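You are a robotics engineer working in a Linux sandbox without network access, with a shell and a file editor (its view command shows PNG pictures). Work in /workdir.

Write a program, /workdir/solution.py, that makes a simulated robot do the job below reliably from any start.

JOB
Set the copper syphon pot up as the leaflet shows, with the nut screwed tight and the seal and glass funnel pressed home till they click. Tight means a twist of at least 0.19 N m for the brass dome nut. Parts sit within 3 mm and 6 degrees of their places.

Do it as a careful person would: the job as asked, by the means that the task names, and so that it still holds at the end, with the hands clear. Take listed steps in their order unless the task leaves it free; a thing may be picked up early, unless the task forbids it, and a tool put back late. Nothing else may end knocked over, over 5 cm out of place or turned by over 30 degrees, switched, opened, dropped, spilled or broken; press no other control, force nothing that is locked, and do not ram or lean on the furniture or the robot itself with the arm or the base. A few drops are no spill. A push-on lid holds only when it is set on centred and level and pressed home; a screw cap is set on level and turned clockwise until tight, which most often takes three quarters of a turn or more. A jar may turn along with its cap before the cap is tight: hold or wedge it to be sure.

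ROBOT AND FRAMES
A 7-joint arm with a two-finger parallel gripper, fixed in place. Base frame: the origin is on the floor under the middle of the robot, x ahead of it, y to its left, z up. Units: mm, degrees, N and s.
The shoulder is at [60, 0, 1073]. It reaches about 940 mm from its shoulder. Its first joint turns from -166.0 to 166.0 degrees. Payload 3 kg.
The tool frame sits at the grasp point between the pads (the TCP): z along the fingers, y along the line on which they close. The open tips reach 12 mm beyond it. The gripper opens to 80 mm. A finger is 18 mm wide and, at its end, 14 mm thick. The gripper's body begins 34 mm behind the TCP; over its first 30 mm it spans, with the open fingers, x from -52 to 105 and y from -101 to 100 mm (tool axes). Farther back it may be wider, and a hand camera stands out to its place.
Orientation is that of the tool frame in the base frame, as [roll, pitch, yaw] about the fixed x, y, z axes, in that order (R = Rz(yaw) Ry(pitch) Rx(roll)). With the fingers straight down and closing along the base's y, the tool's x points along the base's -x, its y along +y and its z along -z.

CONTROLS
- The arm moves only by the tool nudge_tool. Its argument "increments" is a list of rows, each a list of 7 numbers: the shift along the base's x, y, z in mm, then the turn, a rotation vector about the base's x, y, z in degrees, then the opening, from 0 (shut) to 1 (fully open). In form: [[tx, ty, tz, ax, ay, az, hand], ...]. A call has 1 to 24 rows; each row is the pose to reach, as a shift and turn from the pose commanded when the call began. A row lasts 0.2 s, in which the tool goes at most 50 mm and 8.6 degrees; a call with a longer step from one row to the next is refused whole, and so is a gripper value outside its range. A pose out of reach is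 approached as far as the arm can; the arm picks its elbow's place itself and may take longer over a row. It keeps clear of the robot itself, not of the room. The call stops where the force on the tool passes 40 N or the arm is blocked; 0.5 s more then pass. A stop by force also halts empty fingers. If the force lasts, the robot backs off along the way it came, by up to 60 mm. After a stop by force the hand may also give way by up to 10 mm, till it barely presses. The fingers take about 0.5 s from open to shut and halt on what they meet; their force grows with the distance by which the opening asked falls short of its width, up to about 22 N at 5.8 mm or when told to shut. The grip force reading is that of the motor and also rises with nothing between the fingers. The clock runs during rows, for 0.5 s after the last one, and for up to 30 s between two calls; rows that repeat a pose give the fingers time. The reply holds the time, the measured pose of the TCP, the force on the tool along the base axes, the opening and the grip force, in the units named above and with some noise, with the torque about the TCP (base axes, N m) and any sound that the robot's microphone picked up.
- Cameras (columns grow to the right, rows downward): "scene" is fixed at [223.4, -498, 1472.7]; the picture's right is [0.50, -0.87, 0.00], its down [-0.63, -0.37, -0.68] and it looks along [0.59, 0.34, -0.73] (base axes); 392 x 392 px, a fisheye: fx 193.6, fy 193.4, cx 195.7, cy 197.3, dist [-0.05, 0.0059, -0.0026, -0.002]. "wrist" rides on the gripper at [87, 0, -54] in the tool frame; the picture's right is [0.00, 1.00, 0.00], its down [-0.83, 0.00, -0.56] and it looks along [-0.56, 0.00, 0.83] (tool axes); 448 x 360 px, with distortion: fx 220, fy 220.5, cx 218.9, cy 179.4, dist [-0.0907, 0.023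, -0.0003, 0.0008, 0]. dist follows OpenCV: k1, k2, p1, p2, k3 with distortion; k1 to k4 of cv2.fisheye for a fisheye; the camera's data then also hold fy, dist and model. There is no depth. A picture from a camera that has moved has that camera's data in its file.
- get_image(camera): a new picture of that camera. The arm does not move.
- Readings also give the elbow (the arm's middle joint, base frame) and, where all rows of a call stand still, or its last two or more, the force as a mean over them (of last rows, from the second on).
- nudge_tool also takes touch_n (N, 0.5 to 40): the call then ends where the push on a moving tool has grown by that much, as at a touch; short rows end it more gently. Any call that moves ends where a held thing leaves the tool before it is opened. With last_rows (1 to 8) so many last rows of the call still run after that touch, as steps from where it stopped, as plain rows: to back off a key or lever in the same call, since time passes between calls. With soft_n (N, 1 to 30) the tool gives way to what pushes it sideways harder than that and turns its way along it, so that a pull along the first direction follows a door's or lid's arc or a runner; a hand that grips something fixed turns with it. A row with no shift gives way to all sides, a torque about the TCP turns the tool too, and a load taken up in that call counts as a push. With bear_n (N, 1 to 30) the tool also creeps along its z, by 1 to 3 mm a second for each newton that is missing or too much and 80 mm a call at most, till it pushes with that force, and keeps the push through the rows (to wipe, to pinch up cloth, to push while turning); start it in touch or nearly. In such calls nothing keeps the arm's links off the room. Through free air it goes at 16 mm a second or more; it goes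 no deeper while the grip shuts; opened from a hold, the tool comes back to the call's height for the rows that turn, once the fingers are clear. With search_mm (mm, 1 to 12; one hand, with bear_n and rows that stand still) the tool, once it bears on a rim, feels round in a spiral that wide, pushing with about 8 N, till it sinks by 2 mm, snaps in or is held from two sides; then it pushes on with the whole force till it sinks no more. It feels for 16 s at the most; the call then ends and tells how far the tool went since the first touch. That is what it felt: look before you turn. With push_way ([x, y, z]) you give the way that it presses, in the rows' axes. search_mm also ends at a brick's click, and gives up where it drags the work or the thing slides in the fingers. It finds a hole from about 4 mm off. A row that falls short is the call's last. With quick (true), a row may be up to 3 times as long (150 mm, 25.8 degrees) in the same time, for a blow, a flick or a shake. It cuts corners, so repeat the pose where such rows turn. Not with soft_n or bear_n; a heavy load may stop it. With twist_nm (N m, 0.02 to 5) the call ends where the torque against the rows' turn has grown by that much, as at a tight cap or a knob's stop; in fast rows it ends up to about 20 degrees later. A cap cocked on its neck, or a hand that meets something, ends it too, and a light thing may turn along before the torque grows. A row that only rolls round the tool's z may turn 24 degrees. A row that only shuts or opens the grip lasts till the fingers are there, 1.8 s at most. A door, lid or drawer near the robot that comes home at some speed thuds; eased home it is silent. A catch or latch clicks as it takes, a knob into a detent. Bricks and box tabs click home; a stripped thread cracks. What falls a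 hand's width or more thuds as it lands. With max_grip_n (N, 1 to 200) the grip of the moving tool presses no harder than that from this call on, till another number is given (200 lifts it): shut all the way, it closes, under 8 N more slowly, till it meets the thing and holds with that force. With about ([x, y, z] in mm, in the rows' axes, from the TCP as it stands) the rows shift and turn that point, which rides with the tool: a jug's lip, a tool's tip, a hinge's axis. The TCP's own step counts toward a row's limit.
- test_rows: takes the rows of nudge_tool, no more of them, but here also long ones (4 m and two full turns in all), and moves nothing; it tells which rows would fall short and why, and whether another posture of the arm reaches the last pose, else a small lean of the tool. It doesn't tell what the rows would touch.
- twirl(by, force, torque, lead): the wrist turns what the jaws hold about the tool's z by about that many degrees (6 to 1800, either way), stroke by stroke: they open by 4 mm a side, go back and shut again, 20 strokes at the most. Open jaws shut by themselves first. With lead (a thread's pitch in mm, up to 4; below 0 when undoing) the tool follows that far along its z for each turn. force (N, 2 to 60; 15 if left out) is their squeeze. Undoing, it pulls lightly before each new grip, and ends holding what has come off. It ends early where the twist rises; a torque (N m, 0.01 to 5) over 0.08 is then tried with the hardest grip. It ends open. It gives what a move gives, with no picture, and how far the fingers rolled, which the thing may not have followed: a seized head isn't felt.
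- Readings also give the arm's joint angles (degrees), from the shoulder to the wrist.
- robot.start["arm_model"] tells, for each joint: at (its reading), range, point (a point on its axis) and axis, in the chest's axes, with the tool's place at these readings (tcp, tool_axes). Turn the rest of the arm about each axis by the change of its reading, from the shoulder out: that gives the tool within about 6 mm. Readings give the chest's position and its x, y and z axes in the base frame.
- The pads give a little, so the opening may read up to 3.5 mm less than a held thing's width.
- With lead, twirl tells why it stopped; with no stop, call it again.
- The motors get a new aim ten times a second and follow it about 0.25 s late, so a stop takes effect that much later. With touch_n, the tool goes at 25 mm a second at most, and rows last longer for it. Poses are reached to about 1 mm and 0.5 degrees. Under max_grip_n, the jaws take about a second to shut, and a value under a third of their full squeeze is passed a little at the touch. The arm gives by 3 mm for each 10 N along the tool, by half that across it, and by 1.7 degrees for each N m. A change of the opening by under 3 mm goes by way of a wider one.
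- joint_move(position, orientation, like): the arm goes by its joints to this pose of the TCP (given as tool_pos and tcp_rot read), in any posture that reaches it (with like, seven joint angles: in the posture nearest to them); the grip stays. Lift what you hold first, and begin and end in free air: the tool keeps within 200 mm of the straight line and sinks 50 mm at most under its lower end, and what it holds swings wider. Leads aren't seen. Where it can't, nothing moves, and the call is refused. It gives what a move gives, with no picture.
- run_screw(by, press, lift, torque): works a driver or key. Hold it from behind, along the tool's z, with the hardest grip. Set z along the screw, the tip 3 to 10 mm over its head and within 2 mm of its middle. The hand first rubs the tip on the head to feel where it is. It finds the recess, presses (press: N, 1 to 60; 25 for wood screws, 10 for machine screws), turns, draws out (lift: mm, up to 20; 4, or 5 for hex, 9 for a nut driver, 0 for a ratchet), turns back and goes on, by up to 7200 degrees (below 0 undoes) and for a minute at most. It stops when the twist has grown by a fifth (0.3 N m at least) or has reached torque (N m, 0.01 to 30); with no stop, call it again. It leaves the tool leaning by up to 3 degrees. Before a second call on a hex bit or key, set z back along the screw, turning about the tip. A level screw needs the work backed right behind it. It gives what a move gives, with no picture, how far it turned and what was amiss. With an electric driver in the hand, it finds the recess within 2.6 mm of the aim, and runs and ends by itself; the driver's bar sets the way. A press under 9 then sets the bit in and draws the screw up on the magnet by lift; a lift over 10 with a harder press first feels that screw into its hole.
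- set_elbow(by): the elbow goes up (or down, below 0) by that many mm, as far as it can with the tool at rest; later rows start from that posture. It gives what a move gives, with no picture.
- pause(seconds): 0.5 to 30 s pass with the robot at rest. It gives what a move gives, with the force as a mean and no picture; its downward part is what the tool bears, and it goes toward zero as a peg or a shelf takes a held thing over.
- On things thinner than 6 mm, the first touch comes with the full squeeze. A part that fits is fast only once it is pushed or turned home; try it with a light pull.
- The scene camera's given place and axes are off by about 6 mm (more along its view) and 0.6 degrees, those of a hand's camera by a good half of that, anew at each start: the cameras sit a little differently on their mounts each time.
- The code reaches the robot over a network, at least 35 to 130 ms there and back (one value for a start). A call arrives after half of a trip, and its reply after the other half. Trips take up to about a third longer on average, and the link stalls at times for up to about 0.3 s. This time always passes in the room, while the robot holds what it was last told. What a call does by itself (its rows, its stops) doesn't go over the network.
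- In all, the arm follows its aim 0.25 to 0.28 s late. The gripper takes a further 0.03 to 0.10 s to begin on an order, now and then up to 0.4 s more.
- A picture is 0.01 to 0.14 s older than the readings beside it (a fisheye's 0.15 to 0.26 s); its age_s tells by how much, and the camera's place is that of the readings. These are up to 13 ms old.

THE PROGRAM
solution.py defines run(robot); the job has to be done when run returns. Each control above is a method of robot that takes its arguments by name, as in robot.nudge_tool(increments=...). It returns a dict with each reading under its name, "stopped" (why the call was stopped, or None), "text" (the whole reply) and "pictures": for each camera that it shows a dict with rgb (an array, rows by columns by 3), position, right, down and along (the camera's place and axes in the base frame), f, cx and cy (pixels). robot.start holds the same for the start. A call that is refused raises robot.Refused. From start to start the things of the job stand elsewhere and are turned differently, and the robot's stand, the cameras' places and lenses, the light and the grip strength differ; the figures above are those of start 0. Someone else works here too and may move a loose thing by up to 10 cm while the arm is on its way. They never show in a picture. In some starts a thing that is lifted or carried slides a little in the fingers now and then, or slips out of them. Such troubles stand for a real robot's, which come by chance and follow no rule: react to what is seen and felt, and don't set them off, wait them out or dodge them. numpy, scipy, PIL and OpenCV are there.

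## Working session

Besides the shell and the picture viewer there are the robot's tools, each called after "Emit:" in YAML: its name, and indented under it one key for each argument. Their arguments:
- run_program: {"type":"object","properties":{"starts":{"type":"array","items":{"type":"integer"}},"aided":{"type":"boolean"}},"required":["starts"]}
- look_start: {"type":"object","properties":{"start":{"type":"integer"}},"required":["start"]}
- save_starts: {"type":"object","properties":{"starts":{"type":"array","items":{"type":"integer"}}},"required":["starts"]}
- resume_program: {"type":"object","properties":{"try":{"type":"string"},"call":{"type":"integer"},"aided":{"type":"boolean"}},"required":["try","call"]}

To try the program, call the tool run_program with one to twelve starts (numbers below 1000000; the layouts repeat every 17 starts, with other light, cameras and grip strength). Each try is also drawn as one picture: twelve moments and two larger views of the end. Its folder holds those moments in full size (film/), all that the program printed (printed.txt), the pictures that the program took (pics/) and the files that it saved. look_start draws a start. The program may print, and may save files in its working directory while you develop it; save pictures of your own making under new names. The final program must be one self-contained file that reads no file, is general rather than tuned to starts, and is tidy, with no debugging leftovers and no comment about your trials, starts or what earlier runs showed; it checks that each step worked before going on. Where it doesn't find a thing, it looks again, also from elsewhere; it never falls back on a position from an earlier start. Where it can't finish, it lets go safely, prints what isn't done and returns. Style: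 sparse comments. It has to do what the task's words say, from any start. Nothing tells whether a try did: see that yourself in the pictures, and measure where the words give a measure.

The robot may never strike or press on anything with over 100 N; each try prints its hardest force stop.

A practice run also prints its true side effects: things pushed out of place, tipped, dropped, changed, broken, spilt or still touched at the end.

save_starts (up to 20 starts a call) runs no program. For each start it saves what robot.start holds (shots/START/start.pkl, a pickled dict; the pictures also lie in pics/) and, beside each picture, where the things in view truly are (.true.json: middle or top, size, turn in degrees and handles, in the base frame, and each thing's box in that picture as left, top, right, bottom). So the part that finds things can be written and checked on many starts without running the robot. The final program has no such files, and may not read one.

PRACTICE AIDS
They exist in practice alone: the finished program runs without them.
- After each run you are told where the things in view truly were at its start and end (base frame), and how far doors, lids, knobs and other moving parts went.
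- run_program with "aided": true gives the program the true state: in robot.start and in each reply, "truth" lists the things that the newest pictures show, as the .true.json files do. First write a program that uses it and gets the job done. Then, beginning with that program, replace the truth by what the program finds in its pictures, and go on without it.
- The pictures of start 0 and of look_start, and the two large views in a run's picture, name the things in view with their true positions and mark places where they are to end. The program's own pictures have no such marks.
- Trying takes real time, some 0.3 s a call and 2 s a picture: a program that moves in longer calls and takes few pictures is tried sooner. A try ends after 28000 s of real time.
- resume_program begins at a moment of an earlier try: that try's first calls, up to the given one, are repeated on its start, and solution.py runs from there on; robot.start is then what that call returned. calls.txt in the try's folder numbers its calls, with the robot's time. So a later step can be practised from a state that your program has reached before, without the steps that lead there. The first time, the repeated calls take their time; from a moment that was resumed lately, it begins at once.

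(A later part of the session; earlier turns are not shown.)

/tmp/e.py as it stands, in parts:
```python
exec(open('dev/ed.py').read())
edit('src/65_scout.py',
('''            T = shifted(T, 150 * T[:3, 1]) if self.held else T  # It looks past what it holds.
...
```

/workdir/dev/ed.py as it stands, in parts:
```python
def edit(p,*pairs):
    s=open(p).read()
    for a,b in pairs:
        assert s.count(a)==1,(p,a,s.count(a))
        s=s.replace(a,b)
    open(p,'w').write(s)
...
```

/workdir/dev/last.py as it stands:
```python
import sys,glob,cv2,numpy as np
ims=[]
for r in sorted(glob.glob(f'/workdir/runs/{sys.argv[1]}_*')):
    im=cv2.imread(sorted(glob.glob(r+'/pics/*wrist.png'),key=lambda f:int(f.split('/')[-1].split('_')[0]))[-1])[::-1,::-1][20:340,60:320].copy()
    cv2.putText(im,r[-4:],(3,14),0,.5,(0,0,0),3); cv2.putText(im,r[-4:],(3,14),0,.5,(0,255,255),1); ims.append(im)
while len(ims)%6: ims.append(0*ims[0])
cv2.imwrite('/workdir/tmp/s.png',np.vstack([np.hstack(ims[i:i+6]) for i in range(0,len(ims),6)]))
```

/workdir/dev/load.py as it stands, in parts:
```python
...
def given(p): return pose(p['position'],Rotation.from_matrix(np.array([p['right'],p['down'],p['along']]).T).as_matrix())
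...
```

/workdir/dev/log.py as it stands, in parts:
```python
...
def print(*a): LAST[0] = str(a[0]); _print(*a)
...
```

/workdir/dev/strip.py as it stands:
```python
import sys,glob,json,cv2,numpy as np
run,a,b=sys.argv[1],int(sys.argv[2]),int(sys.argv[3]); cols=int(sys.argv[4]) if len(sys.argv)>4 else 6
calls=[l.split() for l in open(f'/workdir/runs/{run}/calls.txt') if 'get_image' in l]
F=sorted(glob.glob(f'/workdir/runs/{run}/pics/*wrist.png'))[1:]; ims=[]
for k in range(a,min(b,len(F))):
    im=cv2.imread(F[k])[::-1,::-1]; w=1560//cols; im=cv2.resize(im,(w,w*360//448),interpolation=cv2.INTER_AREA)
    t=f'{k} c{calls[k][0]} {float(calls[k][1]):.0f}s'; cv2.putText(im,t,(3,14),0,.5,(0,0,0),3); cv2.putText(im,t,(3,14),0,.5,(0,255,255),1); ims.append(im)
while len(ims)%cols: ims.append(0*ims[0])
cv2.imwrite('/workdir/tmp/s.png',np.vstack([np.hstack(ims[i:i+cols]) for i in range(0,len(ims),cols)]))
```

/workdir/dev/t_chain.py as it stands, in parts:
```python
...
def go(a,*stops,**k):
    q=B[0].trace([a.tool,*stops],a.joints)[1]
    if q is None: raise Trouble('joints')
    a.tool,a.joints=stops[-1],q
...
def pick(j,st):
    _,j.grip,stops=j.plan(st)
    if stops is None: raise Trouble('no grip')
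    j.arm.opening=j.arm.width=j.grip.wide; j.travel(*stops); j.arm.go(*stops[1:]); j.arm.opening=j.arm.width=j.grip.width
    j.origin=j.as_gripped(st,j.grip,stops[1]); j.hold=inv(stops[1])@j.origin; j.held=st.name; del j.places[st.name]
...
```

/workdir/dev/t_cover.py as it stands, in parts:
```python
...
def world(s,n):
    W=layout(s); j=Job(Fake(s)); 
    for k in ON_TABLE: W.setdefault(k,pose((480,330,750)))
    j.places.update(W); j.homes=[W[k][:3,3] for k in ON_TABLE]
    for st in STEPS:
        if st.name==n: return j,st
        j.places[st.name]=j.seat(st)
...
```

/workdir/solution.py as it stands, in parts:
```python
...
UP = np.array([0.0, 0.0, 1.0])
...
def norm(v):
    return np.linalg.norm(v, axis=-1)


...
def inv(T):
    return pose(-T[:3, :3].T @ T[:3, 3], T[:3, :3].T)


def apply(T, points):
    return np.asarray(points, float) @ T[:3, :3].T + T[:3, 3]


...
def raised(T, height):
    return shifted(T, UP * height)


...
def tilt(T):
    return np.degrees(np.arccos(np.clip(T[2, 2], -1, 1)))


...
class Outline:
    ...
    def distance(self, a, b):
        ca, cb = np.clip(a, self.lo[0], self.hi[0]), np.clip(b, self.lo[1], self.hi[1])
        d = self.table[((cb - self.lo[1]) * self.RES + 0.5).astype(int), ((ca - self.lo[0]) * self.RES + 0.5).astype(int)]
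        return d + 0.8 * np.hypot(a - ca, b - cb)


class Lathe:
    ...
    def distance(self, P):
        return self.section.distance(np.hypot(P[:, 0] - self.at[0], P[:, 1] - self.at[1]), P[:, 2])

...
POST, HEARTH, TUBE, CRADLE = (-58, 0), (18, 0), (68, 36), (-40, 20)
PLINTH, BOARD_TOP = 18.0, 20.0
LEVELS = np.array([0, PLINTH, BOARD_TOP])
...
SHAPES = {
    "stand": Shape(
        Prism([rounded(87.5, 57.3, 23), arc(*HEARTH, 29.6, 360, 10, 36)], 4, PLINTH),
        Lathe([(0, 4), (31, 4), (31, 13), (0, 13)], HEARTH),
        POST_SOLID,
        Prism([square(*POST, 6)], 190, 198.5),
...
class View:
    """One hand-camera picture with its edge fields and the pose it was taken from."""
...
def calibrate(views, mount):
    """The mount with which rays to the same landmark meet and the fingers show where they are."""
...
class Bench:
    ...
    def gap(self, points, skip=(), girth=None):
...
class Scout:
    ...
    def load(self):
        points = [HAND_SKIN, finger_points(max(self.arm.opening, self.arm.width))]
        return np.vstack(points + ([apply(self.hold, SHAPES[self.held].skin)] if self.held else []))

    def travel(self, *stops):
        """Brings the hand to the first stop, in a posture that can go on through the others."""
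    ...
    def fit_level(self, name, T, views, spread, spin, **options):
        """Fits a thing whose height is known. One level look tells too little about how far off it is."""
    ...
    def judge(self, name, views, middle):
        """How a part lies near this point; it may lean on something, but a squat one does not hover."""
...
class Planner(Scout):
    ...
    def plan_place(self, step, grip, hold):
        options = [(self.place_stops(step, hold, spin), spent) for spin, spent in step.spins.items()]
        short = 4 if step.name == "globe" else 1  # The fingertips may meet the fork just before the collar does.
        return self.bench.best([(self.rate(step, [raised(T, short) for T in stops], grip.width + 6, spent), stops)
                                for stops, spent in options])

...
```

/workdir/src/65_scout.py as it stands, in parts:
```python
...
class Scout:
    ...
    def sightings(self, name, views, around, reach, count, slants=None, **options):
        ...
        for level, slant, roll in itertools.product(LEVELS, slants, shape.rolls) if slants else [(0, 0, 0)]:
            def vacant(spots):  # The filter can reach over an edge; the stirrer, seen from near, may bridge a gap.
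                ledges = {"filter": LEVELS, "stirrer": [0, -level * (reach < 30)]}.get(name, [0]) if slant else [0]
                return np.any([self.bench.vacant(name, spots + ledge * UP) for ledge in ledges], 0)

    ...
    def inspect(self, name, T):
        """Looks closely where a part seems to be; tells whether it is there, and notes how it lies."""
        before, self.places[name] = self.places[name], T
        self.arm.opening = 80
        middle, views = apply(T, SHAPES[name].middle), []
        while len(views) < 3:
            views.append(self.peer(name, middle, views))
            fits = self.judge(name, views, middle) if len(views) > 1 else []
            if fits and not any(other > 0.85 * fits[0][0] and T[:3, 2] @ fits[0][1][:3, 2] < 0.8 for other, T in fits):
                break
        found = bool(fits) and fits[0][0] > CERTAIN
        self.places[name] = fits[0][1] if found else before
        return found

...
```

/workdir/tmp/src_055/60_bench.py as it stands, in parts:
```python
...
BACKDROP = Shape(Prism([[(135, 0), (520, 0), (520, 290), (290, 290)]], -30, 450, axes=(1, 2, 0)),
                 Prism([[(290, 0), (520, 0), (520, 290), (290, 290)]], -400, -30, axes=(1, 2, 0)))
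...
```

View /workdir/tmp/s.png

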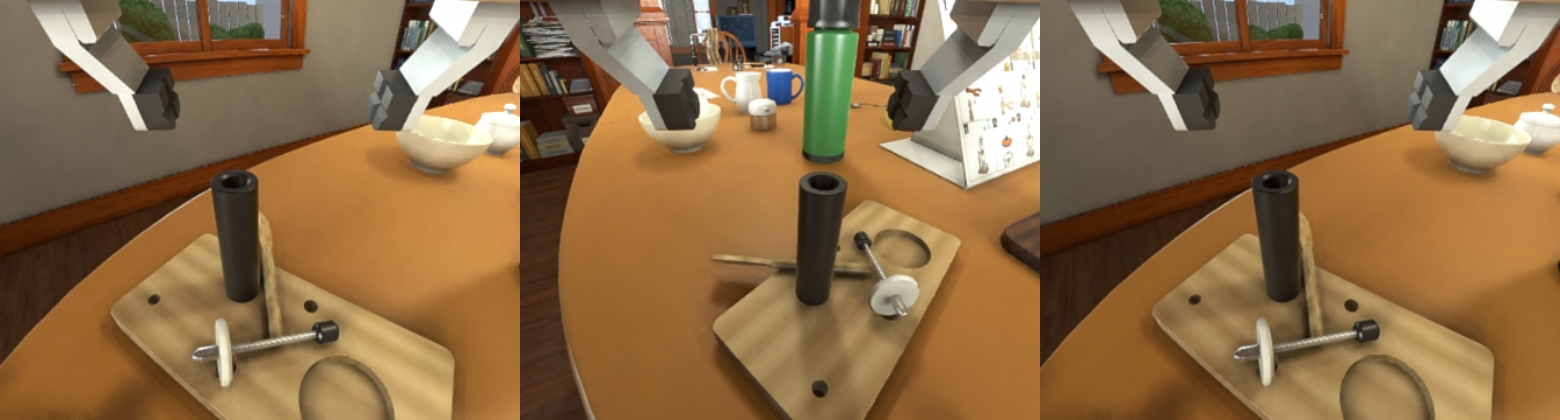

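```bash
cd /workdir && python3 - <<'E'
exec(open('dev/ed.py').read())
edit('src/65_scout.py',('''            def vacant(spots):  # The filter can reach over an edge; the stirrer, seen from near, may bridge a gap.
                ledges = {"filter": LEVELS, "stirrer": [0, -level * (reach < 30)]}.get(name, [0]) if slant else [0]
''','''            def vacant(spots):
                ledges = LEVELS if name == "filter" and slant else [0]  # On its disc, it can reach over an edge.
'''),('if len(views) > 1 else []','if len(views) > 1 + (name == "stirrer") else []'))
E
dev/build.sh && python3 dev/unused.py; awk 'length>130' solution.py | wc -l; diff solution.py tmp/final_053.py; cp solution.py tmp/final_056.py; cp -r src tmp/src_056; (timeout 100 python3 tmp/e.py | head -2)
```

```text
1846 solution.py
unused def run
130 0
0
328c328
< LEANS.update({"fork arm": (-18, -9, 9, 18), "stirrer": (18, 36, 54, 72, 81, 99, 108)})
---
> LEANS["fork arm"] = (-18, -9, 9, 18)
523,526d522
< def colours(points, views):
<     return np.vstack([sample(view.image, view.project(points))[view.sees(points)] for view in views]) + 4
< 
< 
528,534c524,526
<     seen = colours(apply(T, shape.middle + (shape.skin - shape.middle) * (0.7 if shape.round else 1)), views)
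<     return np.median(np.log(seen[:, [0, 2]] / seen[:, [1]]), 0) if len(seen) else np.zeros(2)
< 
< 
< def lightness(points, views):
<     seen = colours(points, views)
<     return np.log(np.median(seen[:, 1])) if len(seen) else 0.0
---
>     points = apply(T, shape.middle + (shape.skin - shape.middle) * (0.7 if shape.round else 1))
>     colours = np.vstack([sample(view.image, view.project(points))[view.sees(points)] for view in views]) + 4
>     return np.median(np.log(colours[:, [0, 2]] / colours[:, [1]]), 0) if len(colours) else np.zeros(2)
1002c994
<         self.homes, self.beech = [], 0.0
---
>         self.homes = []
1041,1047d1032
<     def likeness(self, name, T, views, off_tint):
<         """How well the colour at this pose suits the part (0 to 1); a fallen stirrer is as pale as the beech board."""
<         shape = SHAPES[name]
<         if name == "stirrer" and tilt(T) > 30:
<             return fade(max(0, self.beech - lightness(apply(T, shape.skin * (0.4, 0.4, 1)), views)), 0.12, 0.3)
<         return fade(norm(tint(shape, T, views) - TINTS[name]), off_tint, 0.2) if name in TINTS else 1
< 
1050c1035
<         fits = []
---
>         shape, fits = SHAPES[name], []
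1054,1055c1039,1040
<             if len(starts) > 1:
<                 share *= self.likeness(name, T, views, off_tint)
---
>             if name in TINTS and len(starts) > 1:
>                 share *= fade(norm(tint(shape, T, views) - TINTS[name]), off_tint, 0.2)
1130d1114
<                 self.beech = lightness(apply(places["board"], SHAPES["board"].skin), views)
1184c1168,1169
<             share *= self.likeness(name, T, views, off_tint) * (fade(foot - level, 1, 2.5) if name in ON_TABLE else 1)
---
>             if name in ON_TABLE:
>                 share *= fade(foot - level, 1, 2.5) * fade(norm(tint(shape, T, views) - TINTS[name]), off_tint, 0.2)
1198c1183
<             fits = self.judge(name, views, middle) if len(views) > 1 + (name == "stirrer") else []
---
>             fits = self.judge(name, views, middle) if len(views) > 1 else []
1693c1678
<         arm, seated = self.arm, apply(self.seat(step), self.grip.point)
---
>         arm, seated, twist = self.arm, apply(self.seat(step), self.grip.point), 0
1701c1686
<         for margin in (0.03, 0.02, 0.01, 0):
---
>         for _ in range(4):
1703,1707c1688,1689
<             arm.roll(-100, 12, twist_nm=max(0.05, TIGHT + margin - arm.reply["moment"][2]))
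<             tight = "torque" in arm.stopped
<             for stroke in range(3):  # The jaws open in mid-turn: a hand that stops shut springs back and loosens the nut.
<                 self.clasp(step)
<                 if stroke == 0 or apart(before, self.places["stand"])[1] < 3:
---
>             for _ in range(3):  # The jaws open in mid-turn: a hand that stops shut springs back and loosens the nut.
>                 if apart(before, self.places["stand"])[1] < 3:
1709,1711c1691,1700
<             if tight:
<                 return
<         raise Trouble("it does not get tight")
---
>                     self.clasp(step)
>             for _ in range(10):
>                 arm.roll(-3, 2)
>                 twist = max(twist, arm.reply["moment"][2])
>                 if twist > TIGHT + 0.015:
>                     return
>         if twist < 0.7 * TIGHT:
>             raise Trouble("it does not get tight")
>         if twist < TIGHT:
>             print(f"nut: the pads slip on it at {twist:.2f} N m, so no more could be measured")
055_start1032 0.59 t108 [ 0. -2.  1.] peer pick move pick rack pick place OK 17s
055_start1031 0.62 t82 [-0.  0.  0.] peer pick rack pick place OK 8s
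Traceback (most recent call last):
  File "/workdir/tmp/e.py", line 19, in <module>
    print(run,*log,f'{time.time()-t:.0f}s',flush=True)
    ~~~~~^^^^^^^^^^^^^^^^^^^^^^^^^^^^^^^^^^^^^^^^^^^^^
BrokenPipeError: [Errno 32] Broken pipe
Exception ignored on flushing sys.stdout:
BrokenPipeError: [Errno 32] Broken pipe
```

Emit:
run_program:
  starts: [1039,1040,1041,1042,1043,1044,1045,1046,1047,1048,1049,1050]

```text
start 1039: the program ran to its end; ended at 854 s after 418 calls; force stops 0; side effects: none; picture: runs/056_start1039/film.png
truly, at the start (base frame, mm): copper spirit burner middle [621.0, 385.0, 769.0], turned -47.0 degrees; white wick holder middle [360.0, 691.0, 775.0], turned -28.0 degrees; steel snuffer middle [508.0, 354.0, 761.0], turned -40.0 degrees; steel windscreen middle [648.0, 289.0, 777.0], turned -8.0 degrees; copper fork arm middle [334.0, 552.0, 754.0], turned -34.0 degrees; collared glass globe middle [436.0, 676.0, 818.0], turned -28.0 degrees; white cloth filter middle [294.0, 733.0, 803.0], turned -28.0 degrees; copper syphon lid middle [692.0, 439.0, 764.0], turned -54.0 degrees; brass dome nut middle [407.0, 473.0, 761.0], turned -68.0 degrees; red rubber seal middle [567.0, 338.0, 760.0], turned -50.0 degrees; small glass funnel middle [363.0, 751.0, 877.0], turned -28.0 degrees
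truly, at the end (base frame, mm): steel windscreen middle [548.0, 480.0, 814.0], turned 43.0 degrees; copper fork arm middle [524.0, 504.0, 944.0], turned -46.0 degrees; collared glass globe middle [547.0, 481.0, 905.0], turned -71.0 degrees; white cloth filter middle [547.0, 481.0, 1025.0], turned -50.0 degrees; copper syphon lid middle [547.0, 481.0, 1089.0], turned -102.0 degrees; brass dome nut middle [494.0, 535.0, 960.0], turned -91.0 degrees; red rubber seal middle [547.0, 481.0, 960.0], turned -62.0 degrees; small glass funnel middle [547.0, 481.0, 977.0], turned -47.0 degrees; walnut syphon stand middle [535.0, 494.0, 854.0], turned -45.0 degrees
The syphon pot is set up.

start 1040: the program ran to its end; ended at 898 s after 430 calls; force stops 0; side effects: none; picture: runs/056_start1040/film.png
truly, at the start (base frame, mm): copper spirit burner middle [643.0, 399.0, 769.0], turned -59.0 degrees; steel snuffer middle [453.0, 361.0, 761.0], turned -23.0 degrees; steel windscreen middle [628.0, 264.0, 777.0], turned -45.0 degrees; copper fork arm middle [362.0, 567.0, 754.0], turned -34.0 degrees; collared glass globe middle [435.0, 694.0, 818.0], turned -32.0 degrees; white cloth filter middle [298.0, 761.0, 803.0], turned -32.0 degrees; copper syphon lid middle [765.0, 347.0, 764.0], turned -41.0 degrees; brass dome nut middle [453.0, 429.0, 761.0], turned -74.0 degrees; red rubber seal middle [516.0, 313.0, 760.0], turned -29.0 degrees; small glass funnel middle [368.0, 774.0, 877.0], turned -32.0 degrees
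truly, at the end (base frame, mm): steel windscreen middle [549.0, 481.0, 814.0], turned 17.0 degrees; copper fork arm middle [524.0, 504.0, 944.0], turned -47.0 degrees; collared glass globe middle [547.0, 478.0, 905.0], turned -72.0 degrees; white cloth filter middle [547.0, 478.0, 1025.0], turned -60.0 degrees; copper syphon lid middle [548.0, 478.0, 1089.0], turned -28.0 degrees; brass dome nut middle [495.0, 536.0, 960.0], turned -100.0 degrees; red rubber seal middle [547.0, 478.0, 960.0], turned -17.0 degrees; small glass funnel middle [547.0, 478.0, 977.0], turned -60.0 degrees; walnut syphon stand middle [535.0, 494.0, 854.0], turned -46.0 degrees
The syphon pot is set up.

start 1041: the program ran to its end; ended at 855 s after 435 calls; force stops 0; side effects: none; picture: runs/056_start1041/film.png
truly, at the start (base frame, mm): copper spirit burner middle [623.0, 389.0, 769.0], turned -45.0 degrees; white wick holder middle [398.0, 694.0, 775.0], turned -15.0 degrees; steel snuffer middle [423.0, 458.0, 761.0], turned -57.0 degrees; steel windscreen middle [632.0, 269.0, 777.0], turned -53.0 degrees; copper fork arm middle [338.0, 560.0, 754.0], turned -49.0 degrees; collared glass globe middle [475.0, 696.0, 818.0], turned -15.0 degrees; white cloth filter middle [324.0, 720.0, 803.0], turned -15.0 degrees; copper syphon lid middle [765.0, 356.0, 764.0], turned -55.0 degrees; round handled stirrer middle [443.0, 754.0, 823.0], turned -15.0 degrees; brass dome nut middle [454.0, 404.0, 761.0], turned -42.0 degrees; red rubber seal middle [515.0, 357.0, 760.0], turned -29.0 degrees; small glass funnel middle [386.0, 753.0, 877.0], turned -15.0 degrees
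truly, at the end (base frame, mm): copper spirit burner middle [549.0, 481.0, 782.0], turned 137.0 degrees; steel windscreen middle [549.0, 482.0, 814.0], turned 10.0 degrees; copper fork arm middle [524.0, 504.0, 944.0], turned -47.0 degrees; collared glass globe middle [547.0, 479.0, 905.0], turned -94.0 degrees; white cloth filter middle [548.0, 479.0, 1025.0], turned -36.0 degrees; copper syphon lid middle [548.0, 479.0, 1089.0], turned -42.0 degrees; brass dome nut middle [495.0, 536.0, 960.0], turned -58.0 degrees; red rubber seal middle [547.0, 479.0, 960.0], turned -42.0 degrees; small glass funnel middle [547.0, 479.0, 977.0], turned -35.0 degrees; walnut syphon stand middle [535.0, 494.0, 854.0], turned -46.0 degrees
The syphon pot is set up.

start 1042: the program ran to its end; ended at 909 s after 467 calls; force stops 0; side effects: none; picture: runs/056_start1042/film.png
truly, at the start (base frame, mm): copper spirit burner middle [642.0, 405.0, 769.0], turned -43.0 degrees; white wick holder middle [374.0, 712.0, 775.0], turned -24.0 degrees; steel snuffer middle [518.0, 357.0, 761.0], turned -22.0 degrees; steel windscreen middle [654.0, 280.0, 777.0], turned -60.0 degrees; copper fork arm middle [300.0, 578.0, 754.0], turned -67.0 degrees; collared glass globe middle [450.0, 703.0, 818.0], turned -24.0 degrees; white cloth filter middle [305.0, 749.0, 803.0], turned -24.0 degrees; copper syphon lid middle [780.0, 361.0, 764.0], turned -26.0 degrees; round handled stirrer middle [428.0, 765.0, 823.0], turned -24.0 degrees; brass dome nut middle [403.0, 438.0, 761.0], turned -62.0 degrees; red rubber seal middle [472.0, 397.0, 760.0], turned -57.0 degrees; small glass funnel middle [372.0, 772.0, 877.0], turned -24.0 degrees
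truly, at the end (base frame, mm): copper spirit burner middle [547.0, 480.0, 782.0], turned 140.0 degrees; steel windscreen middle [547.0, 480.0, 814.0], turned 2.0 degrees; copper fork arm middle [523.0, 503.0, 944.0], turned -48.0 degrees; collared glass globe middle [545.0, 480.0, 905.0], turned -70.0 degrees; white cloth filter middle [545.0, 480.0, 1025.0], turned -48.0 degrees; copper syphon lid middle [546.0, 480.0, 1089.0], turned -15.0 degrees; brass dome nut middle [494.0, 535.0, 960.0], turned -73.0 degrees; red rubber seal middle [545.0, 480.0, 960.0], turned -69.0 degrees; small glass funnel middle [545.0, 480.0, 977.0], turned -47.0 degrees; walnut syphon stand middle [535.0, 493.0, 854.0], turned -46.0 degrees
lid: it slipped out of the fingers
The syphon pot is set up.

start 1043: the program ran to its end; ended at 871 s after 424 calls; force stops 0; side effects: none; picture: runs/056_start1043/film.png
truly, at the start (base frame, mm): copper spirit burner middle [646.0, 405.0, 769.0], turned -23.0 degrees; white wick holder middle [343.0, 703.0, 775.0], turned -47.0 degrees; steel snuffer middle [477.0, 387.0, 761.0], turned -12.0 degrees; steel windscreen middle [734.0, 279.0, 777.0], turned -54.0 degrees; copper fork arm middle [340.0, 538.0, 754.0], turned -24.0 degrees; collared glass globe middle [409.0, 664.0, 818.0], turned -47.0 degrees; white cloth filter middle [294.0, 764.0, 803.0], turned -47.0 degrees; copper syphon lid middle [772.0, 365.0, 764.0], turned -42.0 degrees; round handled stirrer middle [413.0, 730.0, 823.0], turned -47.0 degrees; brass dome nut middle [423.0, 421.0, 761.0], turned -56.0 degrees; red rubber seal middle [578.0, 317.0, 760.0], turned -60.0 degrees; small glass funnel middle [365.0, 759.0, 877.0], turned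 -47.0 degrees
truly, at the end (base frame, mm): steel windscreen middle [548.0, 482.0, 814.0], turned 8.0 degrees; copper fork arm middle [523.0, 503.0, 944.0], turned -48.0 degrees; collared glass globe middle [546.0, 479.0, 905.0], turned -72.0 degrees; white cloth filter middle [546.0, 479.0, 1025.0], turned -70.0 degrees; copper syphon lid middle [545.0, 478.0, 1089.0], turned -30.0 degrees; brass dome nut middle [494.0, 535.0, 960.0], turned -80.0 degrees; red rubber seal middle [546.0, 479.0, 960.0], turned -48.0 degrees; small glass funnel middle [546.0, 479.0, 977.0], turned -72.0 degrees; walnut syphon stand middle [535.0, 493.0, 854.0], turned -46.0 degrees
The syphon pot is set up.

start 1044: the program ran to its end; ended at 906 s after 403 calls; force stops 0; side effects: none; picture: runs/056_start1044/film.png
truly, at the start (base frame, mm): copper spirit burner middle [646.0, 394.0, 769.0], turned -43.0 degrees; white wick holder middle [344.0, 713.0, 775.0], turned -38.0 degrees; steel snuffer middle [441.0, 369.0, 761.0], turned -9.0 degrees; steel windscreen middle [658.0, 264.0, 777.0], turned -52.0 degrees; copper fork arm middle [332.0, 563.0, 754.0], turned -42.0 degrees; collared glass globe middle [416.0, 685.0, 818.0], turned -38.0 degrees; copper syphon lid middle [782.0, 377.0, 764.0], turned -41.0 degrees; round handled stirrer middle [409.0, 751.0, 823.0], turned -38.0 degrees; brass dome nut middle [389.0, 468.0, 761.0], turned -17.0 degrees; red rubber seal middle [592.0, 340.0, 760.0], turned -49.0 degrees; small glass funnel middle [357.0, 772.0, 877.0], turned -38.0 degrees
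truly, at the end (base frame, mm): copper spirit burner middle [549.0, 481.0, 782.0], turned 44.0 degrees; steel windscreen middle [549.0, 481.0, 814.0], turned 11.0 degrees; copper fork arm middle [523.0, 503.0, 944.0], turned -47.0 degrees; collared glass globe middle [545.0, 479.0, 905.0], turned -72.0 degrees; white cloth filter middle [545.0, 479.0, 1025.0], turned -59.0 degrees; copper syphon lid middle [546.0, 479.0, 1089.0], turned -29.0 degrees; brass dome nut middle [494.0, 534.0, 960.0], turned -40.0 degrees; red rubber seal middle [545.0, 479.0, 960.0], turned -60.0 degrees; small glass funnel middle [545.0, 479.0, 977.0], turned -60.0 degrees; walnut syphon stand middle [535.0, 493.0, 854.0], turned -45.0 degrees
The syphon pot is set up.

start 1045: the program ran to its end; ended at 552 s after 200 calls; force stops 0; side effects: none; picture: runs/056_start1045/film.png
truly, at the start (base frame, mm): copper spirit burner middle [636.0, 381.0, 769.0], turned -43.0 degrees; white wick holder middle [406.0, 698.0, 775.0], turned -36.0 degrees; steel snuffer middle [430.0, 434.0, 761.0], turned -40.0 degrees; steel windscreen middle [690.0, 311.0, 777.0], turned -24.0 degrees; copper fork arm middle [351.0, 620.0, 754.0], turned -36.0 degrees; collared glass globe middle [479.0, 672.0, 818.0], turned -36.0 degrees; white cloth filter middle [347.0, 749.0, 803.0], turned -36.0 degrees; copper syphon lid middle [747.0, 387.0, 764.0], turned -45.0 degrees; round handled stirrer middle [470.0, 738.0, 823.0], turned -36.0 degrees; brass dome nut middle [410.0, 545.0, 761.0], turned -50.0 degrees; red rubber seal middle [483.0, 375.0, 760.0], turned -40.0 degrees; small glass funnel middle [417.0, 757.0, 877.0], turned -36.0 degrees; walnut syphon stand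 middle [535.0, 493.0, 854.0], turned -45.0 degrees; beech drying board middle [438.0, 717.0, 810.0], turned -36.0 degrees
truly, at the end (base frame, mm): copper spirit burner middle [560.0, 466.0, 787.0], turned 106.0 degrees; white wick holder middle [406.0, 698.0, 775.0], turned -36.0 degrees; steel snuffer middle [430.0, 434.0, 761.0], turned -40.0 degrees; steel windscreen middle [690.0, 311.0, 777.0], turned -24.0 degrees; copper fork arm middle [351.0, 620.0, 754.0], turned -36.0 degrees; collared glass globe middle [479.0, 672.0, 818.0], turned -36.0 degrees; white cloth filter middle [347.0, 749.0, 803.0], turned -36.0 degrees; copper syphon lid middle [747.0, 387.0, 764.0], turned -45.0 degrees; round handled stirrer middle [470.0, 738.0, 823.0], turned -36.0 degrees; brass dome nut middle [410.0, 545.0, 761.0], turned -50.0 degrees; red rubber seal middle [483.0, 375.0, 760.0], turned -40.0 degrees; small glass funnel middle [417.0, 757.0, 877.0], turned -36.0 degrees; walnut syphon stand middle [535.0, 493.0, 854.0], turned -45.0 degrees
burner: it slipped out of the fingers
burner: the burner is not found
burner: the burner is not found
Stopped: the burner would not go in its place. Not done: burner, wick holder, snuffer, windscreen, fork arm, nut, globe, seal, funnel, filter, lid, stirrer.

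start 1046: the program ran to its end; ended at 988 s after 461 calls; force stops 0; side effects: none; picture: runs/056_start1046/film.png
truly, at the start (base frame, mm): copper spirit burner middle [637.0, 380.0, 769.0], turned -49.0 degrees; white wick holder middle [407.0, 717.0, 775.0], turned -21.0 degrees; steel snuffer middle [484.0, 325.0, 761.0], turned -65.0 degrees; steel windscreen middle [697.0, 260.0, 777.0], turned -61.0 degrees; copper fork arm middle [339.0, 605.0, 754.0], turned -58.0 degrees; collared glass globe middle [484.0, 711.0, 818.0], turned -21.0 degrees; white cloth filter middle [336.0, 751.0, 803.0], turned -21.0 degrees; copper syphon lid middle [753.0, 369.0, 764.0], turned -43.0 degrees; brass dome nut middle [473.0, 423.0, 761.0], turned -62.0 degrees; red rubber seal middle [583.0, 295.0, 760.0], turned -42.0 degrees; small glass funnel middle [402.0, 777.0, 877.0], turned -21.0 degrees; walnut syphon stand middle [535.0, 493.0, 854.0], turned -45.0 degrees
truly, at the end (base frame, mm): copper spirit burner middle [548.0, 480.0, 782.0], turned 38.0 degrees; steel snuffer middle [547.0, 481.0, 822.0], turned 11.0 degrees; steel windscreen middle [548.0, 481.0, 814.0], turned 3.0 degrees; copper fork arm middle [523.0, 502.0, 944.0], turned -47.0 degrees; collared glass globe middle [545.0, 478.0, 905.0], turned -66.0 degrees; white cloth filter middle [544.0, 477.0, 1025.0], turned -46.0 degrees; copper syphon lid middle [545.0, 477.0, 1089.0], turned -9.0 degrees; brass dome nut middle [493.0, 534.0, 960.0], turned -29.0 degrees; red rubber seal middle [545.0, 478.0, 960.0], turned -29.0 degrees; small glass funnel middle [545.0, 478.0, 977.0], turned -35.0 degrees; walnut syphon stand middle [534.0, 493.0, 854.0], turned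 -45.0 degrees
fork arm: the fingers did not close on it
lid: it slipped out of the fingers
The syphon pot is set up.

start 1047: the program ran to its end; ended at 915 s after 396 calls; force stops 0; side effects: none; picture: runs/056_start1047/film.png
truly, at the start (base frame, mm): copper spirit burner middle [644.0, 380.0, 769.0], turned -46.0 degrees; white wick holder middle [369.0, 691.0, 775.0], turned -64.0 degrees; steel snuffer middle [497.0, 349.0, 761.0], turned -12.0 degrees; steel windscreen middle [696.0, 249.0, 777.0], turned -19.0 degrees; copper fork arm middle [304.0, 547.0, 754.0], turned -64.0 degrees; collared glass globe middle [422.0, 635.0, 818.0], turned -64.0 degrees; white cloth filter middle [340.0, 764.0, 803.0], turned -64.0 degrees; copper syphon lid middle [778.0, 340.0, 764.0], turned -41.0 degrees; round handled stirrer middle [444.0, 697.0, 823.0], turned -64.0 degrees; brass dome nut middle [433.0, 415.0, 761.0], turned -39.0 degrees; red rubber seal middle [547.0, 300.0, 760.0], turned -13.0 degrees; small glass funnel middle [406.0, 738.0, 877.0], turned -64.0 degrees
truly, at the end (base frame, mm): copper fork arm middle [523.0, 503.0, 944.0], turned -47.0 degrees; collared glass globe middle [545.0, 480.0, 905.0], turned -107.0 degrees; white cloth filter middle [544.0, 480.0, 1025.0], turned -59.0 degrees; copper syphon lid middle [545.0, 480.0, 1089.0], turned -29.0 degrees; brass dome nut middle [494.0, 535.0, 960.0], turned -58.0 degrees; red rubber seal middle [545.0, 480.0, 960.0], turned 0.0 degrees; small glass funnel middle [545.0, 480.0, 977.0], turned -84.0 degrees; walnut syphon stand middle [535.0, 494.0, 854.0], turned -45.0 degrees
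The syphon pot is set up.

start 1048: the program ran to its end; ended at 897 s after 427 calls; force stops 0; side effects: none; picture: runs/056_start1048/film.png
truly, at the start (base frame, mm): copper spirit burner middle [622.0, 384.0, 769.0], turned -39.0 degrees; white wick holder middle [364.0, 687.0, 775.0], turned -26.0 degrees; steel snuffer middle [499.0, 362.0, 761.0], turned -68.0 degrees; steel windscreen middle [677.0, 272.0, 777.0], turned -12.0 degrees; copper fork arm middle [343.0, 530.0, 754.0], turned -43.0 degrees; collared glass globe middle [440.0, 674.0, 818.0], turned -26.0 degrees; white cloth filter middle [297.0, 726.0, 803.0], turned -26.0 degrees; copper syphon lid middle [742.0, 389.0, 764.0], turned -52.0 degrees; round handled stirrer middle [420.0, 738.0, 823.0], turned -26.0 degrees; brass dome nut middle [444.0, 395.0, 761.0], turned -41.0 degrees; red rubber seal middle [590.0, 307.0, 760.0], turned -30.0 degrees; small glass funnel middle [364.0, 746.0, 877.0], turned -26.0 degrees
truly, at the end (base frame, mm): copper spirit burner middle [543.0, 479.0, 782.0], turned 154.0 degrees; steel windscreen middle [543.0, 480.0, 814.0], turned 49.0 degrees; copper fork arm middle [520.0, 503.0, 944.0], turned -50.0 degrees; collared glass globe middle [542.0, 478.0, 905.0], turned -122.0 degrees; white cloth filter middle [541.0, 478.0, 1025.0], turned -53.0 degrees; copper syphon lid middle [542.0, 477.0, 1089.0], turned -43.0 degrees; brass dome nut middle [493.0, 536.0, 960.0], turned -7.0 degrees; red rubber seal middle [542.0, 478.0, 960.0], turned -21.0 degrees; small glass funnel middle [542.0, 478.0, 977.0], turned -51.0 degrees; walnut syphon stand middle [531.0, 493.0, 854.0], turned -49.0 degrees
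The syphon pot is set up.

start 1049: the program ran to its end; ended at 832 s after 407 calls; force stops 0; side effects: none; picture: runs/056_start1049/film.png
truly, at the start (base frame, mm): copper spirit burner middle [637.0, 379.0, 769.0], turned -44.0 degrees; white wick holder middle [392.0, 687.0, 775.0], turned -40.0 degrees; steel snuffer middle [398.0, 413.0, 761.0], turned -39.0 degrees; steel windscreen middle [698.0, 267.0, 777.0], turned -71.0 degrees; copper fork arm middle [314.0, 582.0, 754.0], turned -46.0 degrees; collared glass globe middle [463.0, 656.0, 818.0], turned -40.0 degrees; white cloth filter middle [337.0, 742.0, 803.0], turned -40.0 degrees; copper syphon lid middle [753.0, 370.0, 764.0], turned -41.0 degrees; round handled stirrer middle [459.0, 723.0, 823.0], turned -40.0 degrees; brass dome nut middle [429.0, 464.0, 761.0], turned -64.0 degrees; red rubber seal middle [526.0, 324.0, 760.0], turned -68.0 degrees; small glass funnel middle [407.0, 745.0, 877.0], turned -40.0 degrees; walnut syphon stand middle [535.0, 493.0, 854.0], turned -45.0 degrees; beech drying board middle [425.0, 704.0, 810.0], turned -40.0 degrees
truly, at the end (base frame, mm): steel windscreen middle [548.0, 482.0, 814.0], turned -9.0 degrees; copper fork arm middle [524.0, 504.0, 944.0], turned -47.0 degrees; collared glass globe middle [545.0, 480.0, 905.0], turned -68.0 degrees; white cloth filter middle [545.0, 479.0, 1025.0], turned -59.0 degrees; copper syphon lid middle [546.0, 480.0, 1089.0], turned -16.0 degrees; round handled stirrer middle [607.0, 471.0, 838.0], turned 135.0 degrees; brass dome nut middle [494.0, 536.0, 960.0], turned -84.0 degrees; red rubber seal middle [545.0, 480.0, 960.0], turned -56.0 degrees; small glass funnel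 middle [545.0, 480.0, 977.0], turned -59.0 degrees; walnut syphon stand middle [535.0, 494.0, 854.0], turned -46.0 degrees
truly, parts that move: dial turns from 0 (shut) to 355 (open) degrees: 0 at the start, 0 to 0 on the way, 0 at the end
The syphon pot is set up.

start 1050: the program ran to its end; ended at 942 s after 429 calls; force stops 0; side effects: none; picture: runs/056_start1050/film.png
truly, at the start (base frame, mm): copper spirit burner middle [644.0, 412.0, 769.0], turned -47.0 degrees; white wick holder middle [333.0, 699.0, 775.0], turned -44.0 degrees; steel snuffer middle [477.0, 345.0, 761.0], turned -63.0 degrees; steel windscreen middle [630.0, 281.0, 777.0], turned -72.0 degrees; copper fork arm middle [319.0, 592.0, 754.0], turned -37.0 degrees; collared glass globe middle [401.0, 663.0, 818.0], turned -44.0 degrees; copper syphon lid middle [739.0, 377.0, 764.0], turned -45.0 degrees; round handled stirrer middle [401.0, 730.0, 823.0], turned -44.0 degrees; brass dome nut middle [436.0, 430.0, 761.0], turned -64.0 degrees; red rubber seal middle [528.0, 322.0, 760.0], turned -38.0 degrees; small glass funnel middle [351.0, 756.0, 877.0], turned -44.0 degrees; walnut syphon stand middle [535.0, 493.0, 854.0], turned -45.0 degrees
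truly, at the end (base frame, mm): copper spirit burner middle [547.0, 480.0, 782.0], turned 136.0 degrees; steel windscreen middle [547.0, 479.0, 814.0], turned -9.0 degrees; copper fork arm middle [523.0, 503.0, 944.0], turned -48.0 degrees; collared glass globe middle [546.0, 479.0, 905.0], turned -71.0 degrees; white cloth filter middle [546.0, 479.0, 1025.0], turned -60.0 degrees; copper syphon lid middle [546.0, 480.0, 1089.0], turned -33.0 degrees; brass dome nut middle [495.0, 534.0, 960.0], turned -86.0 degrees; red rubber seal middle [546.0, 479.0, 960.0], turned -25.0 degrees; small glass funnel middle [546.0, 479.0, 977.0], turned -60.0 degrees; walnut syphon stand middle [535.0, 493.0, 854.0], turned -45.0 degrees
The syphon pot is set up.
```

```bash
cd /workdir && cmp solution.py tmp/final_056.py && echo same; python3 dev/last.py 056; cp tmp/s.png tmp/s2.png; python3 dev/strip.py 056_start1045 8 26 6; grep -n "def vacant" -A16 src/60_bench.py
```

```text
same
18:    def vacant(self, name, spots):
19-        """Which spots have the table, the stand or the board right under them, and leave room for this thing."""
20-        free, borne = np.ones(len(spots), bool), spots[:, 2] < self.table + 1
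21-        if "stand" in self.places and name != "stand":
22-            free = BACKDROP.distance(apply(inv(self.places["stand"]), spots + 5 * UP)) > 0
23-        for shape, place in self.things(name):
24-            local = apply(inv(place), spots)
25-            if shape.round:
26-                free &= (norm(local[:, :2]) > shape.hi[0] + 5) | (local[:, 2] < -10)
27-            else:
28-                free &= shape.distance(local + 5 * UP) > 3
29-                borne |= (shape.distance(local - 2 * UP) < 0) & (shape.distance(local + 2 * UP) > 1)
30-        return free & borne
31-
32-    def gap(self, points, skip=(), girth=None):
33-        girth = np.zeros(len(points)) if girth is None else girth
34-        gap = min(60.0, (points[:, 2] - girth).min() - self.table)
```

View /workdir/tmp/s2.png

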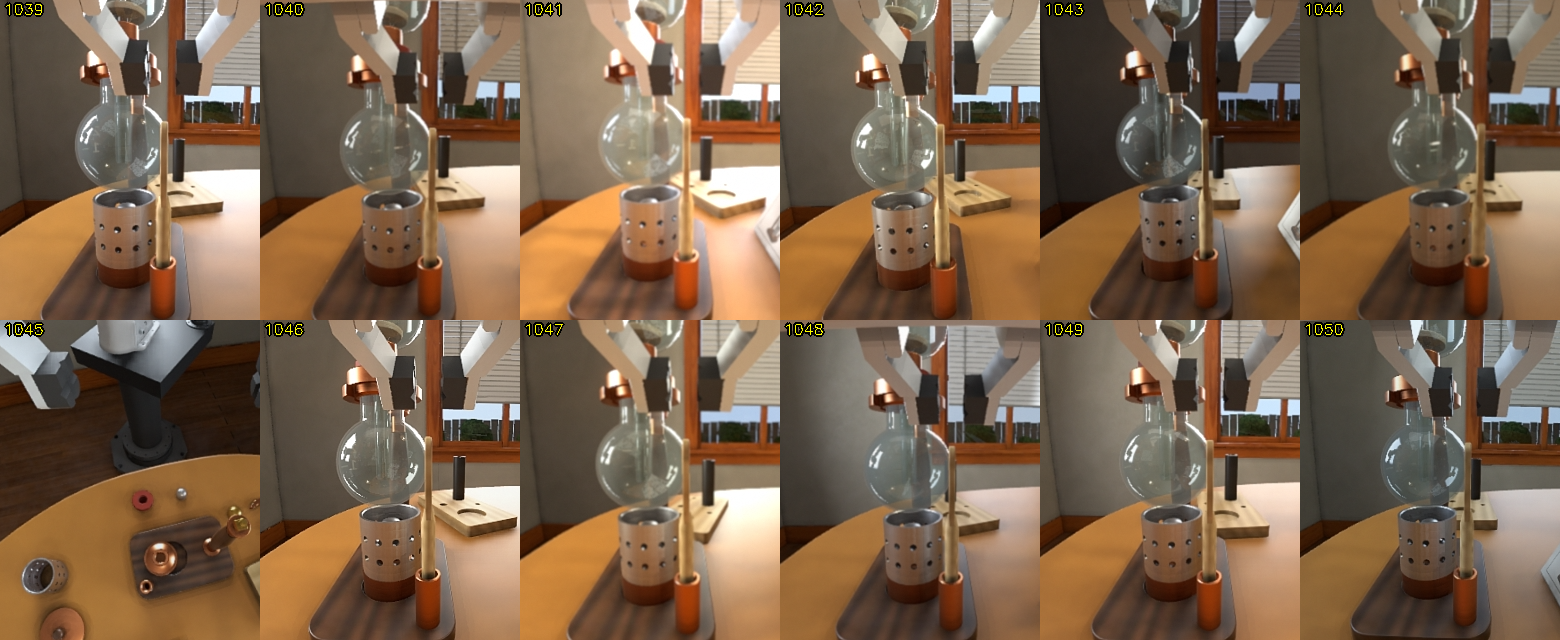

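View /workdir/tmp/s.png

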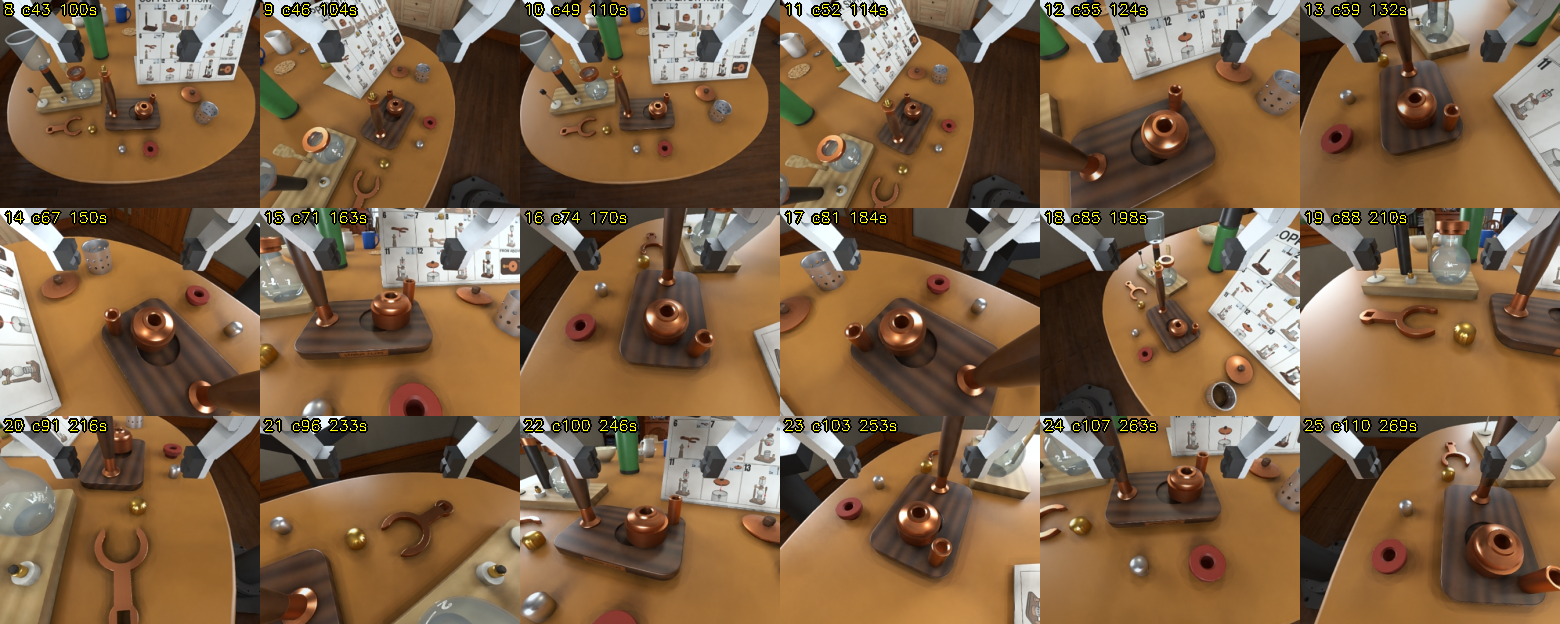

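```bash
cd /workdir && python3 - <<'E'
exec(open('dev/ed.py').read())
edit('src/60_bench.py',('''            free = BACKDROP.distance(apply(inv(self.places["stand"]), spots + 5 * UP)) > 0
''','''            local = apply(inv(self.places["stand"]), spots)
            free = BACKDROP.distance(local + 5 * UP) > 0
            borne |= (norm(local[:, :2] - HEARTH) < 31) & (abs(local[:, 2] - PLINTH) < 1)  # across the hearth's rim
'''))
E
cat > tmp/b.py <<'E'
src=open('/workdir/dev/t_chain.py').read().split("n=sys.argv[1]")[0]; exec(src)
import json
F=sorted(glob.glob('/workdir/runs/056_start1045/pics/*wrist.png'))[1:]
def V(k,mount=MOUNT):
    p=json.load(open(F[k][:-4]+'.json')); p['rgb']=cv2.imread(F[k])[...,::-1].copy(); p.setdefault('f',p.get('fx'))
    return View(p,given(p)@inv(MOUNT),80,mount)
n='burner'; j,st=world(1045%17,n); B[0]=j.bench
v0=[V(k) for k in range(6)]; m=calibrate(v0,MOUNT)
j.places['stand']=j.fit_level('stand',j.places['stand'],v0,3,2)[0]
c=np.array([560,466,787.]); t=time.time()
for ks in ((12,13),(15,16)):
    r=j.judge(n,[V(k,m) for k in ks],c+[8,-8,0]); print(ks,[(round(q,2),round(tilt(T)),(apply(T,SHAPES[n].middle)-c).round().tolist()) for q,T in r[:3]],flush=True)
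j.places[n]=r[0][1]; j.arm.go(raised(j.arm.tool,150)); pick(j,st); print(j.grip in st.grips); j.travel(*j.plan_place(st,j.grip,j.hold)[1]); print('OK',time.time()-t)
E
timeout 100 python3 tmp/b.py; dev/build.sh && python3 dev/unused.py; diff solution.py tmp/final_056.py; cp solution.py tmp/final_057.py
```

```text
(12, 13) [(np.float64(0.62), 0, [0.0, 1.0, 0.0]), (np.float64(0.57), 0, [0.0, 0.0, 0.0]), (np.float64(0.57), 0, [0.0, 0.0, 0.0])]
(15, 16) [(np.float64(0.64), 0, [0.0, 1.0, 0.0]), (np.float64(0.61), 0, [0.0, 1.0, 0.0]), (np.float64(0.61), 0, [0.0, 1.0, 0.0])]
True
OK 7.589022874832153
1848 solution.py
unused def run
130 0
848,850c848
<             local = apply(inv(self.places["stand"]), spots)
<             free = BACKDROP.distance(local + 5 * UP) > 0
<             borne |= (norm(local[:, :2] - HEARTH) < 31) & (abs(local[:, 2] - PLINTH) < 1)  # across the hearth's rim
---
>             free = BACKDROP.distance(apply(inv(self.places["stand"]), spots + 5 * UP)) > 0
```

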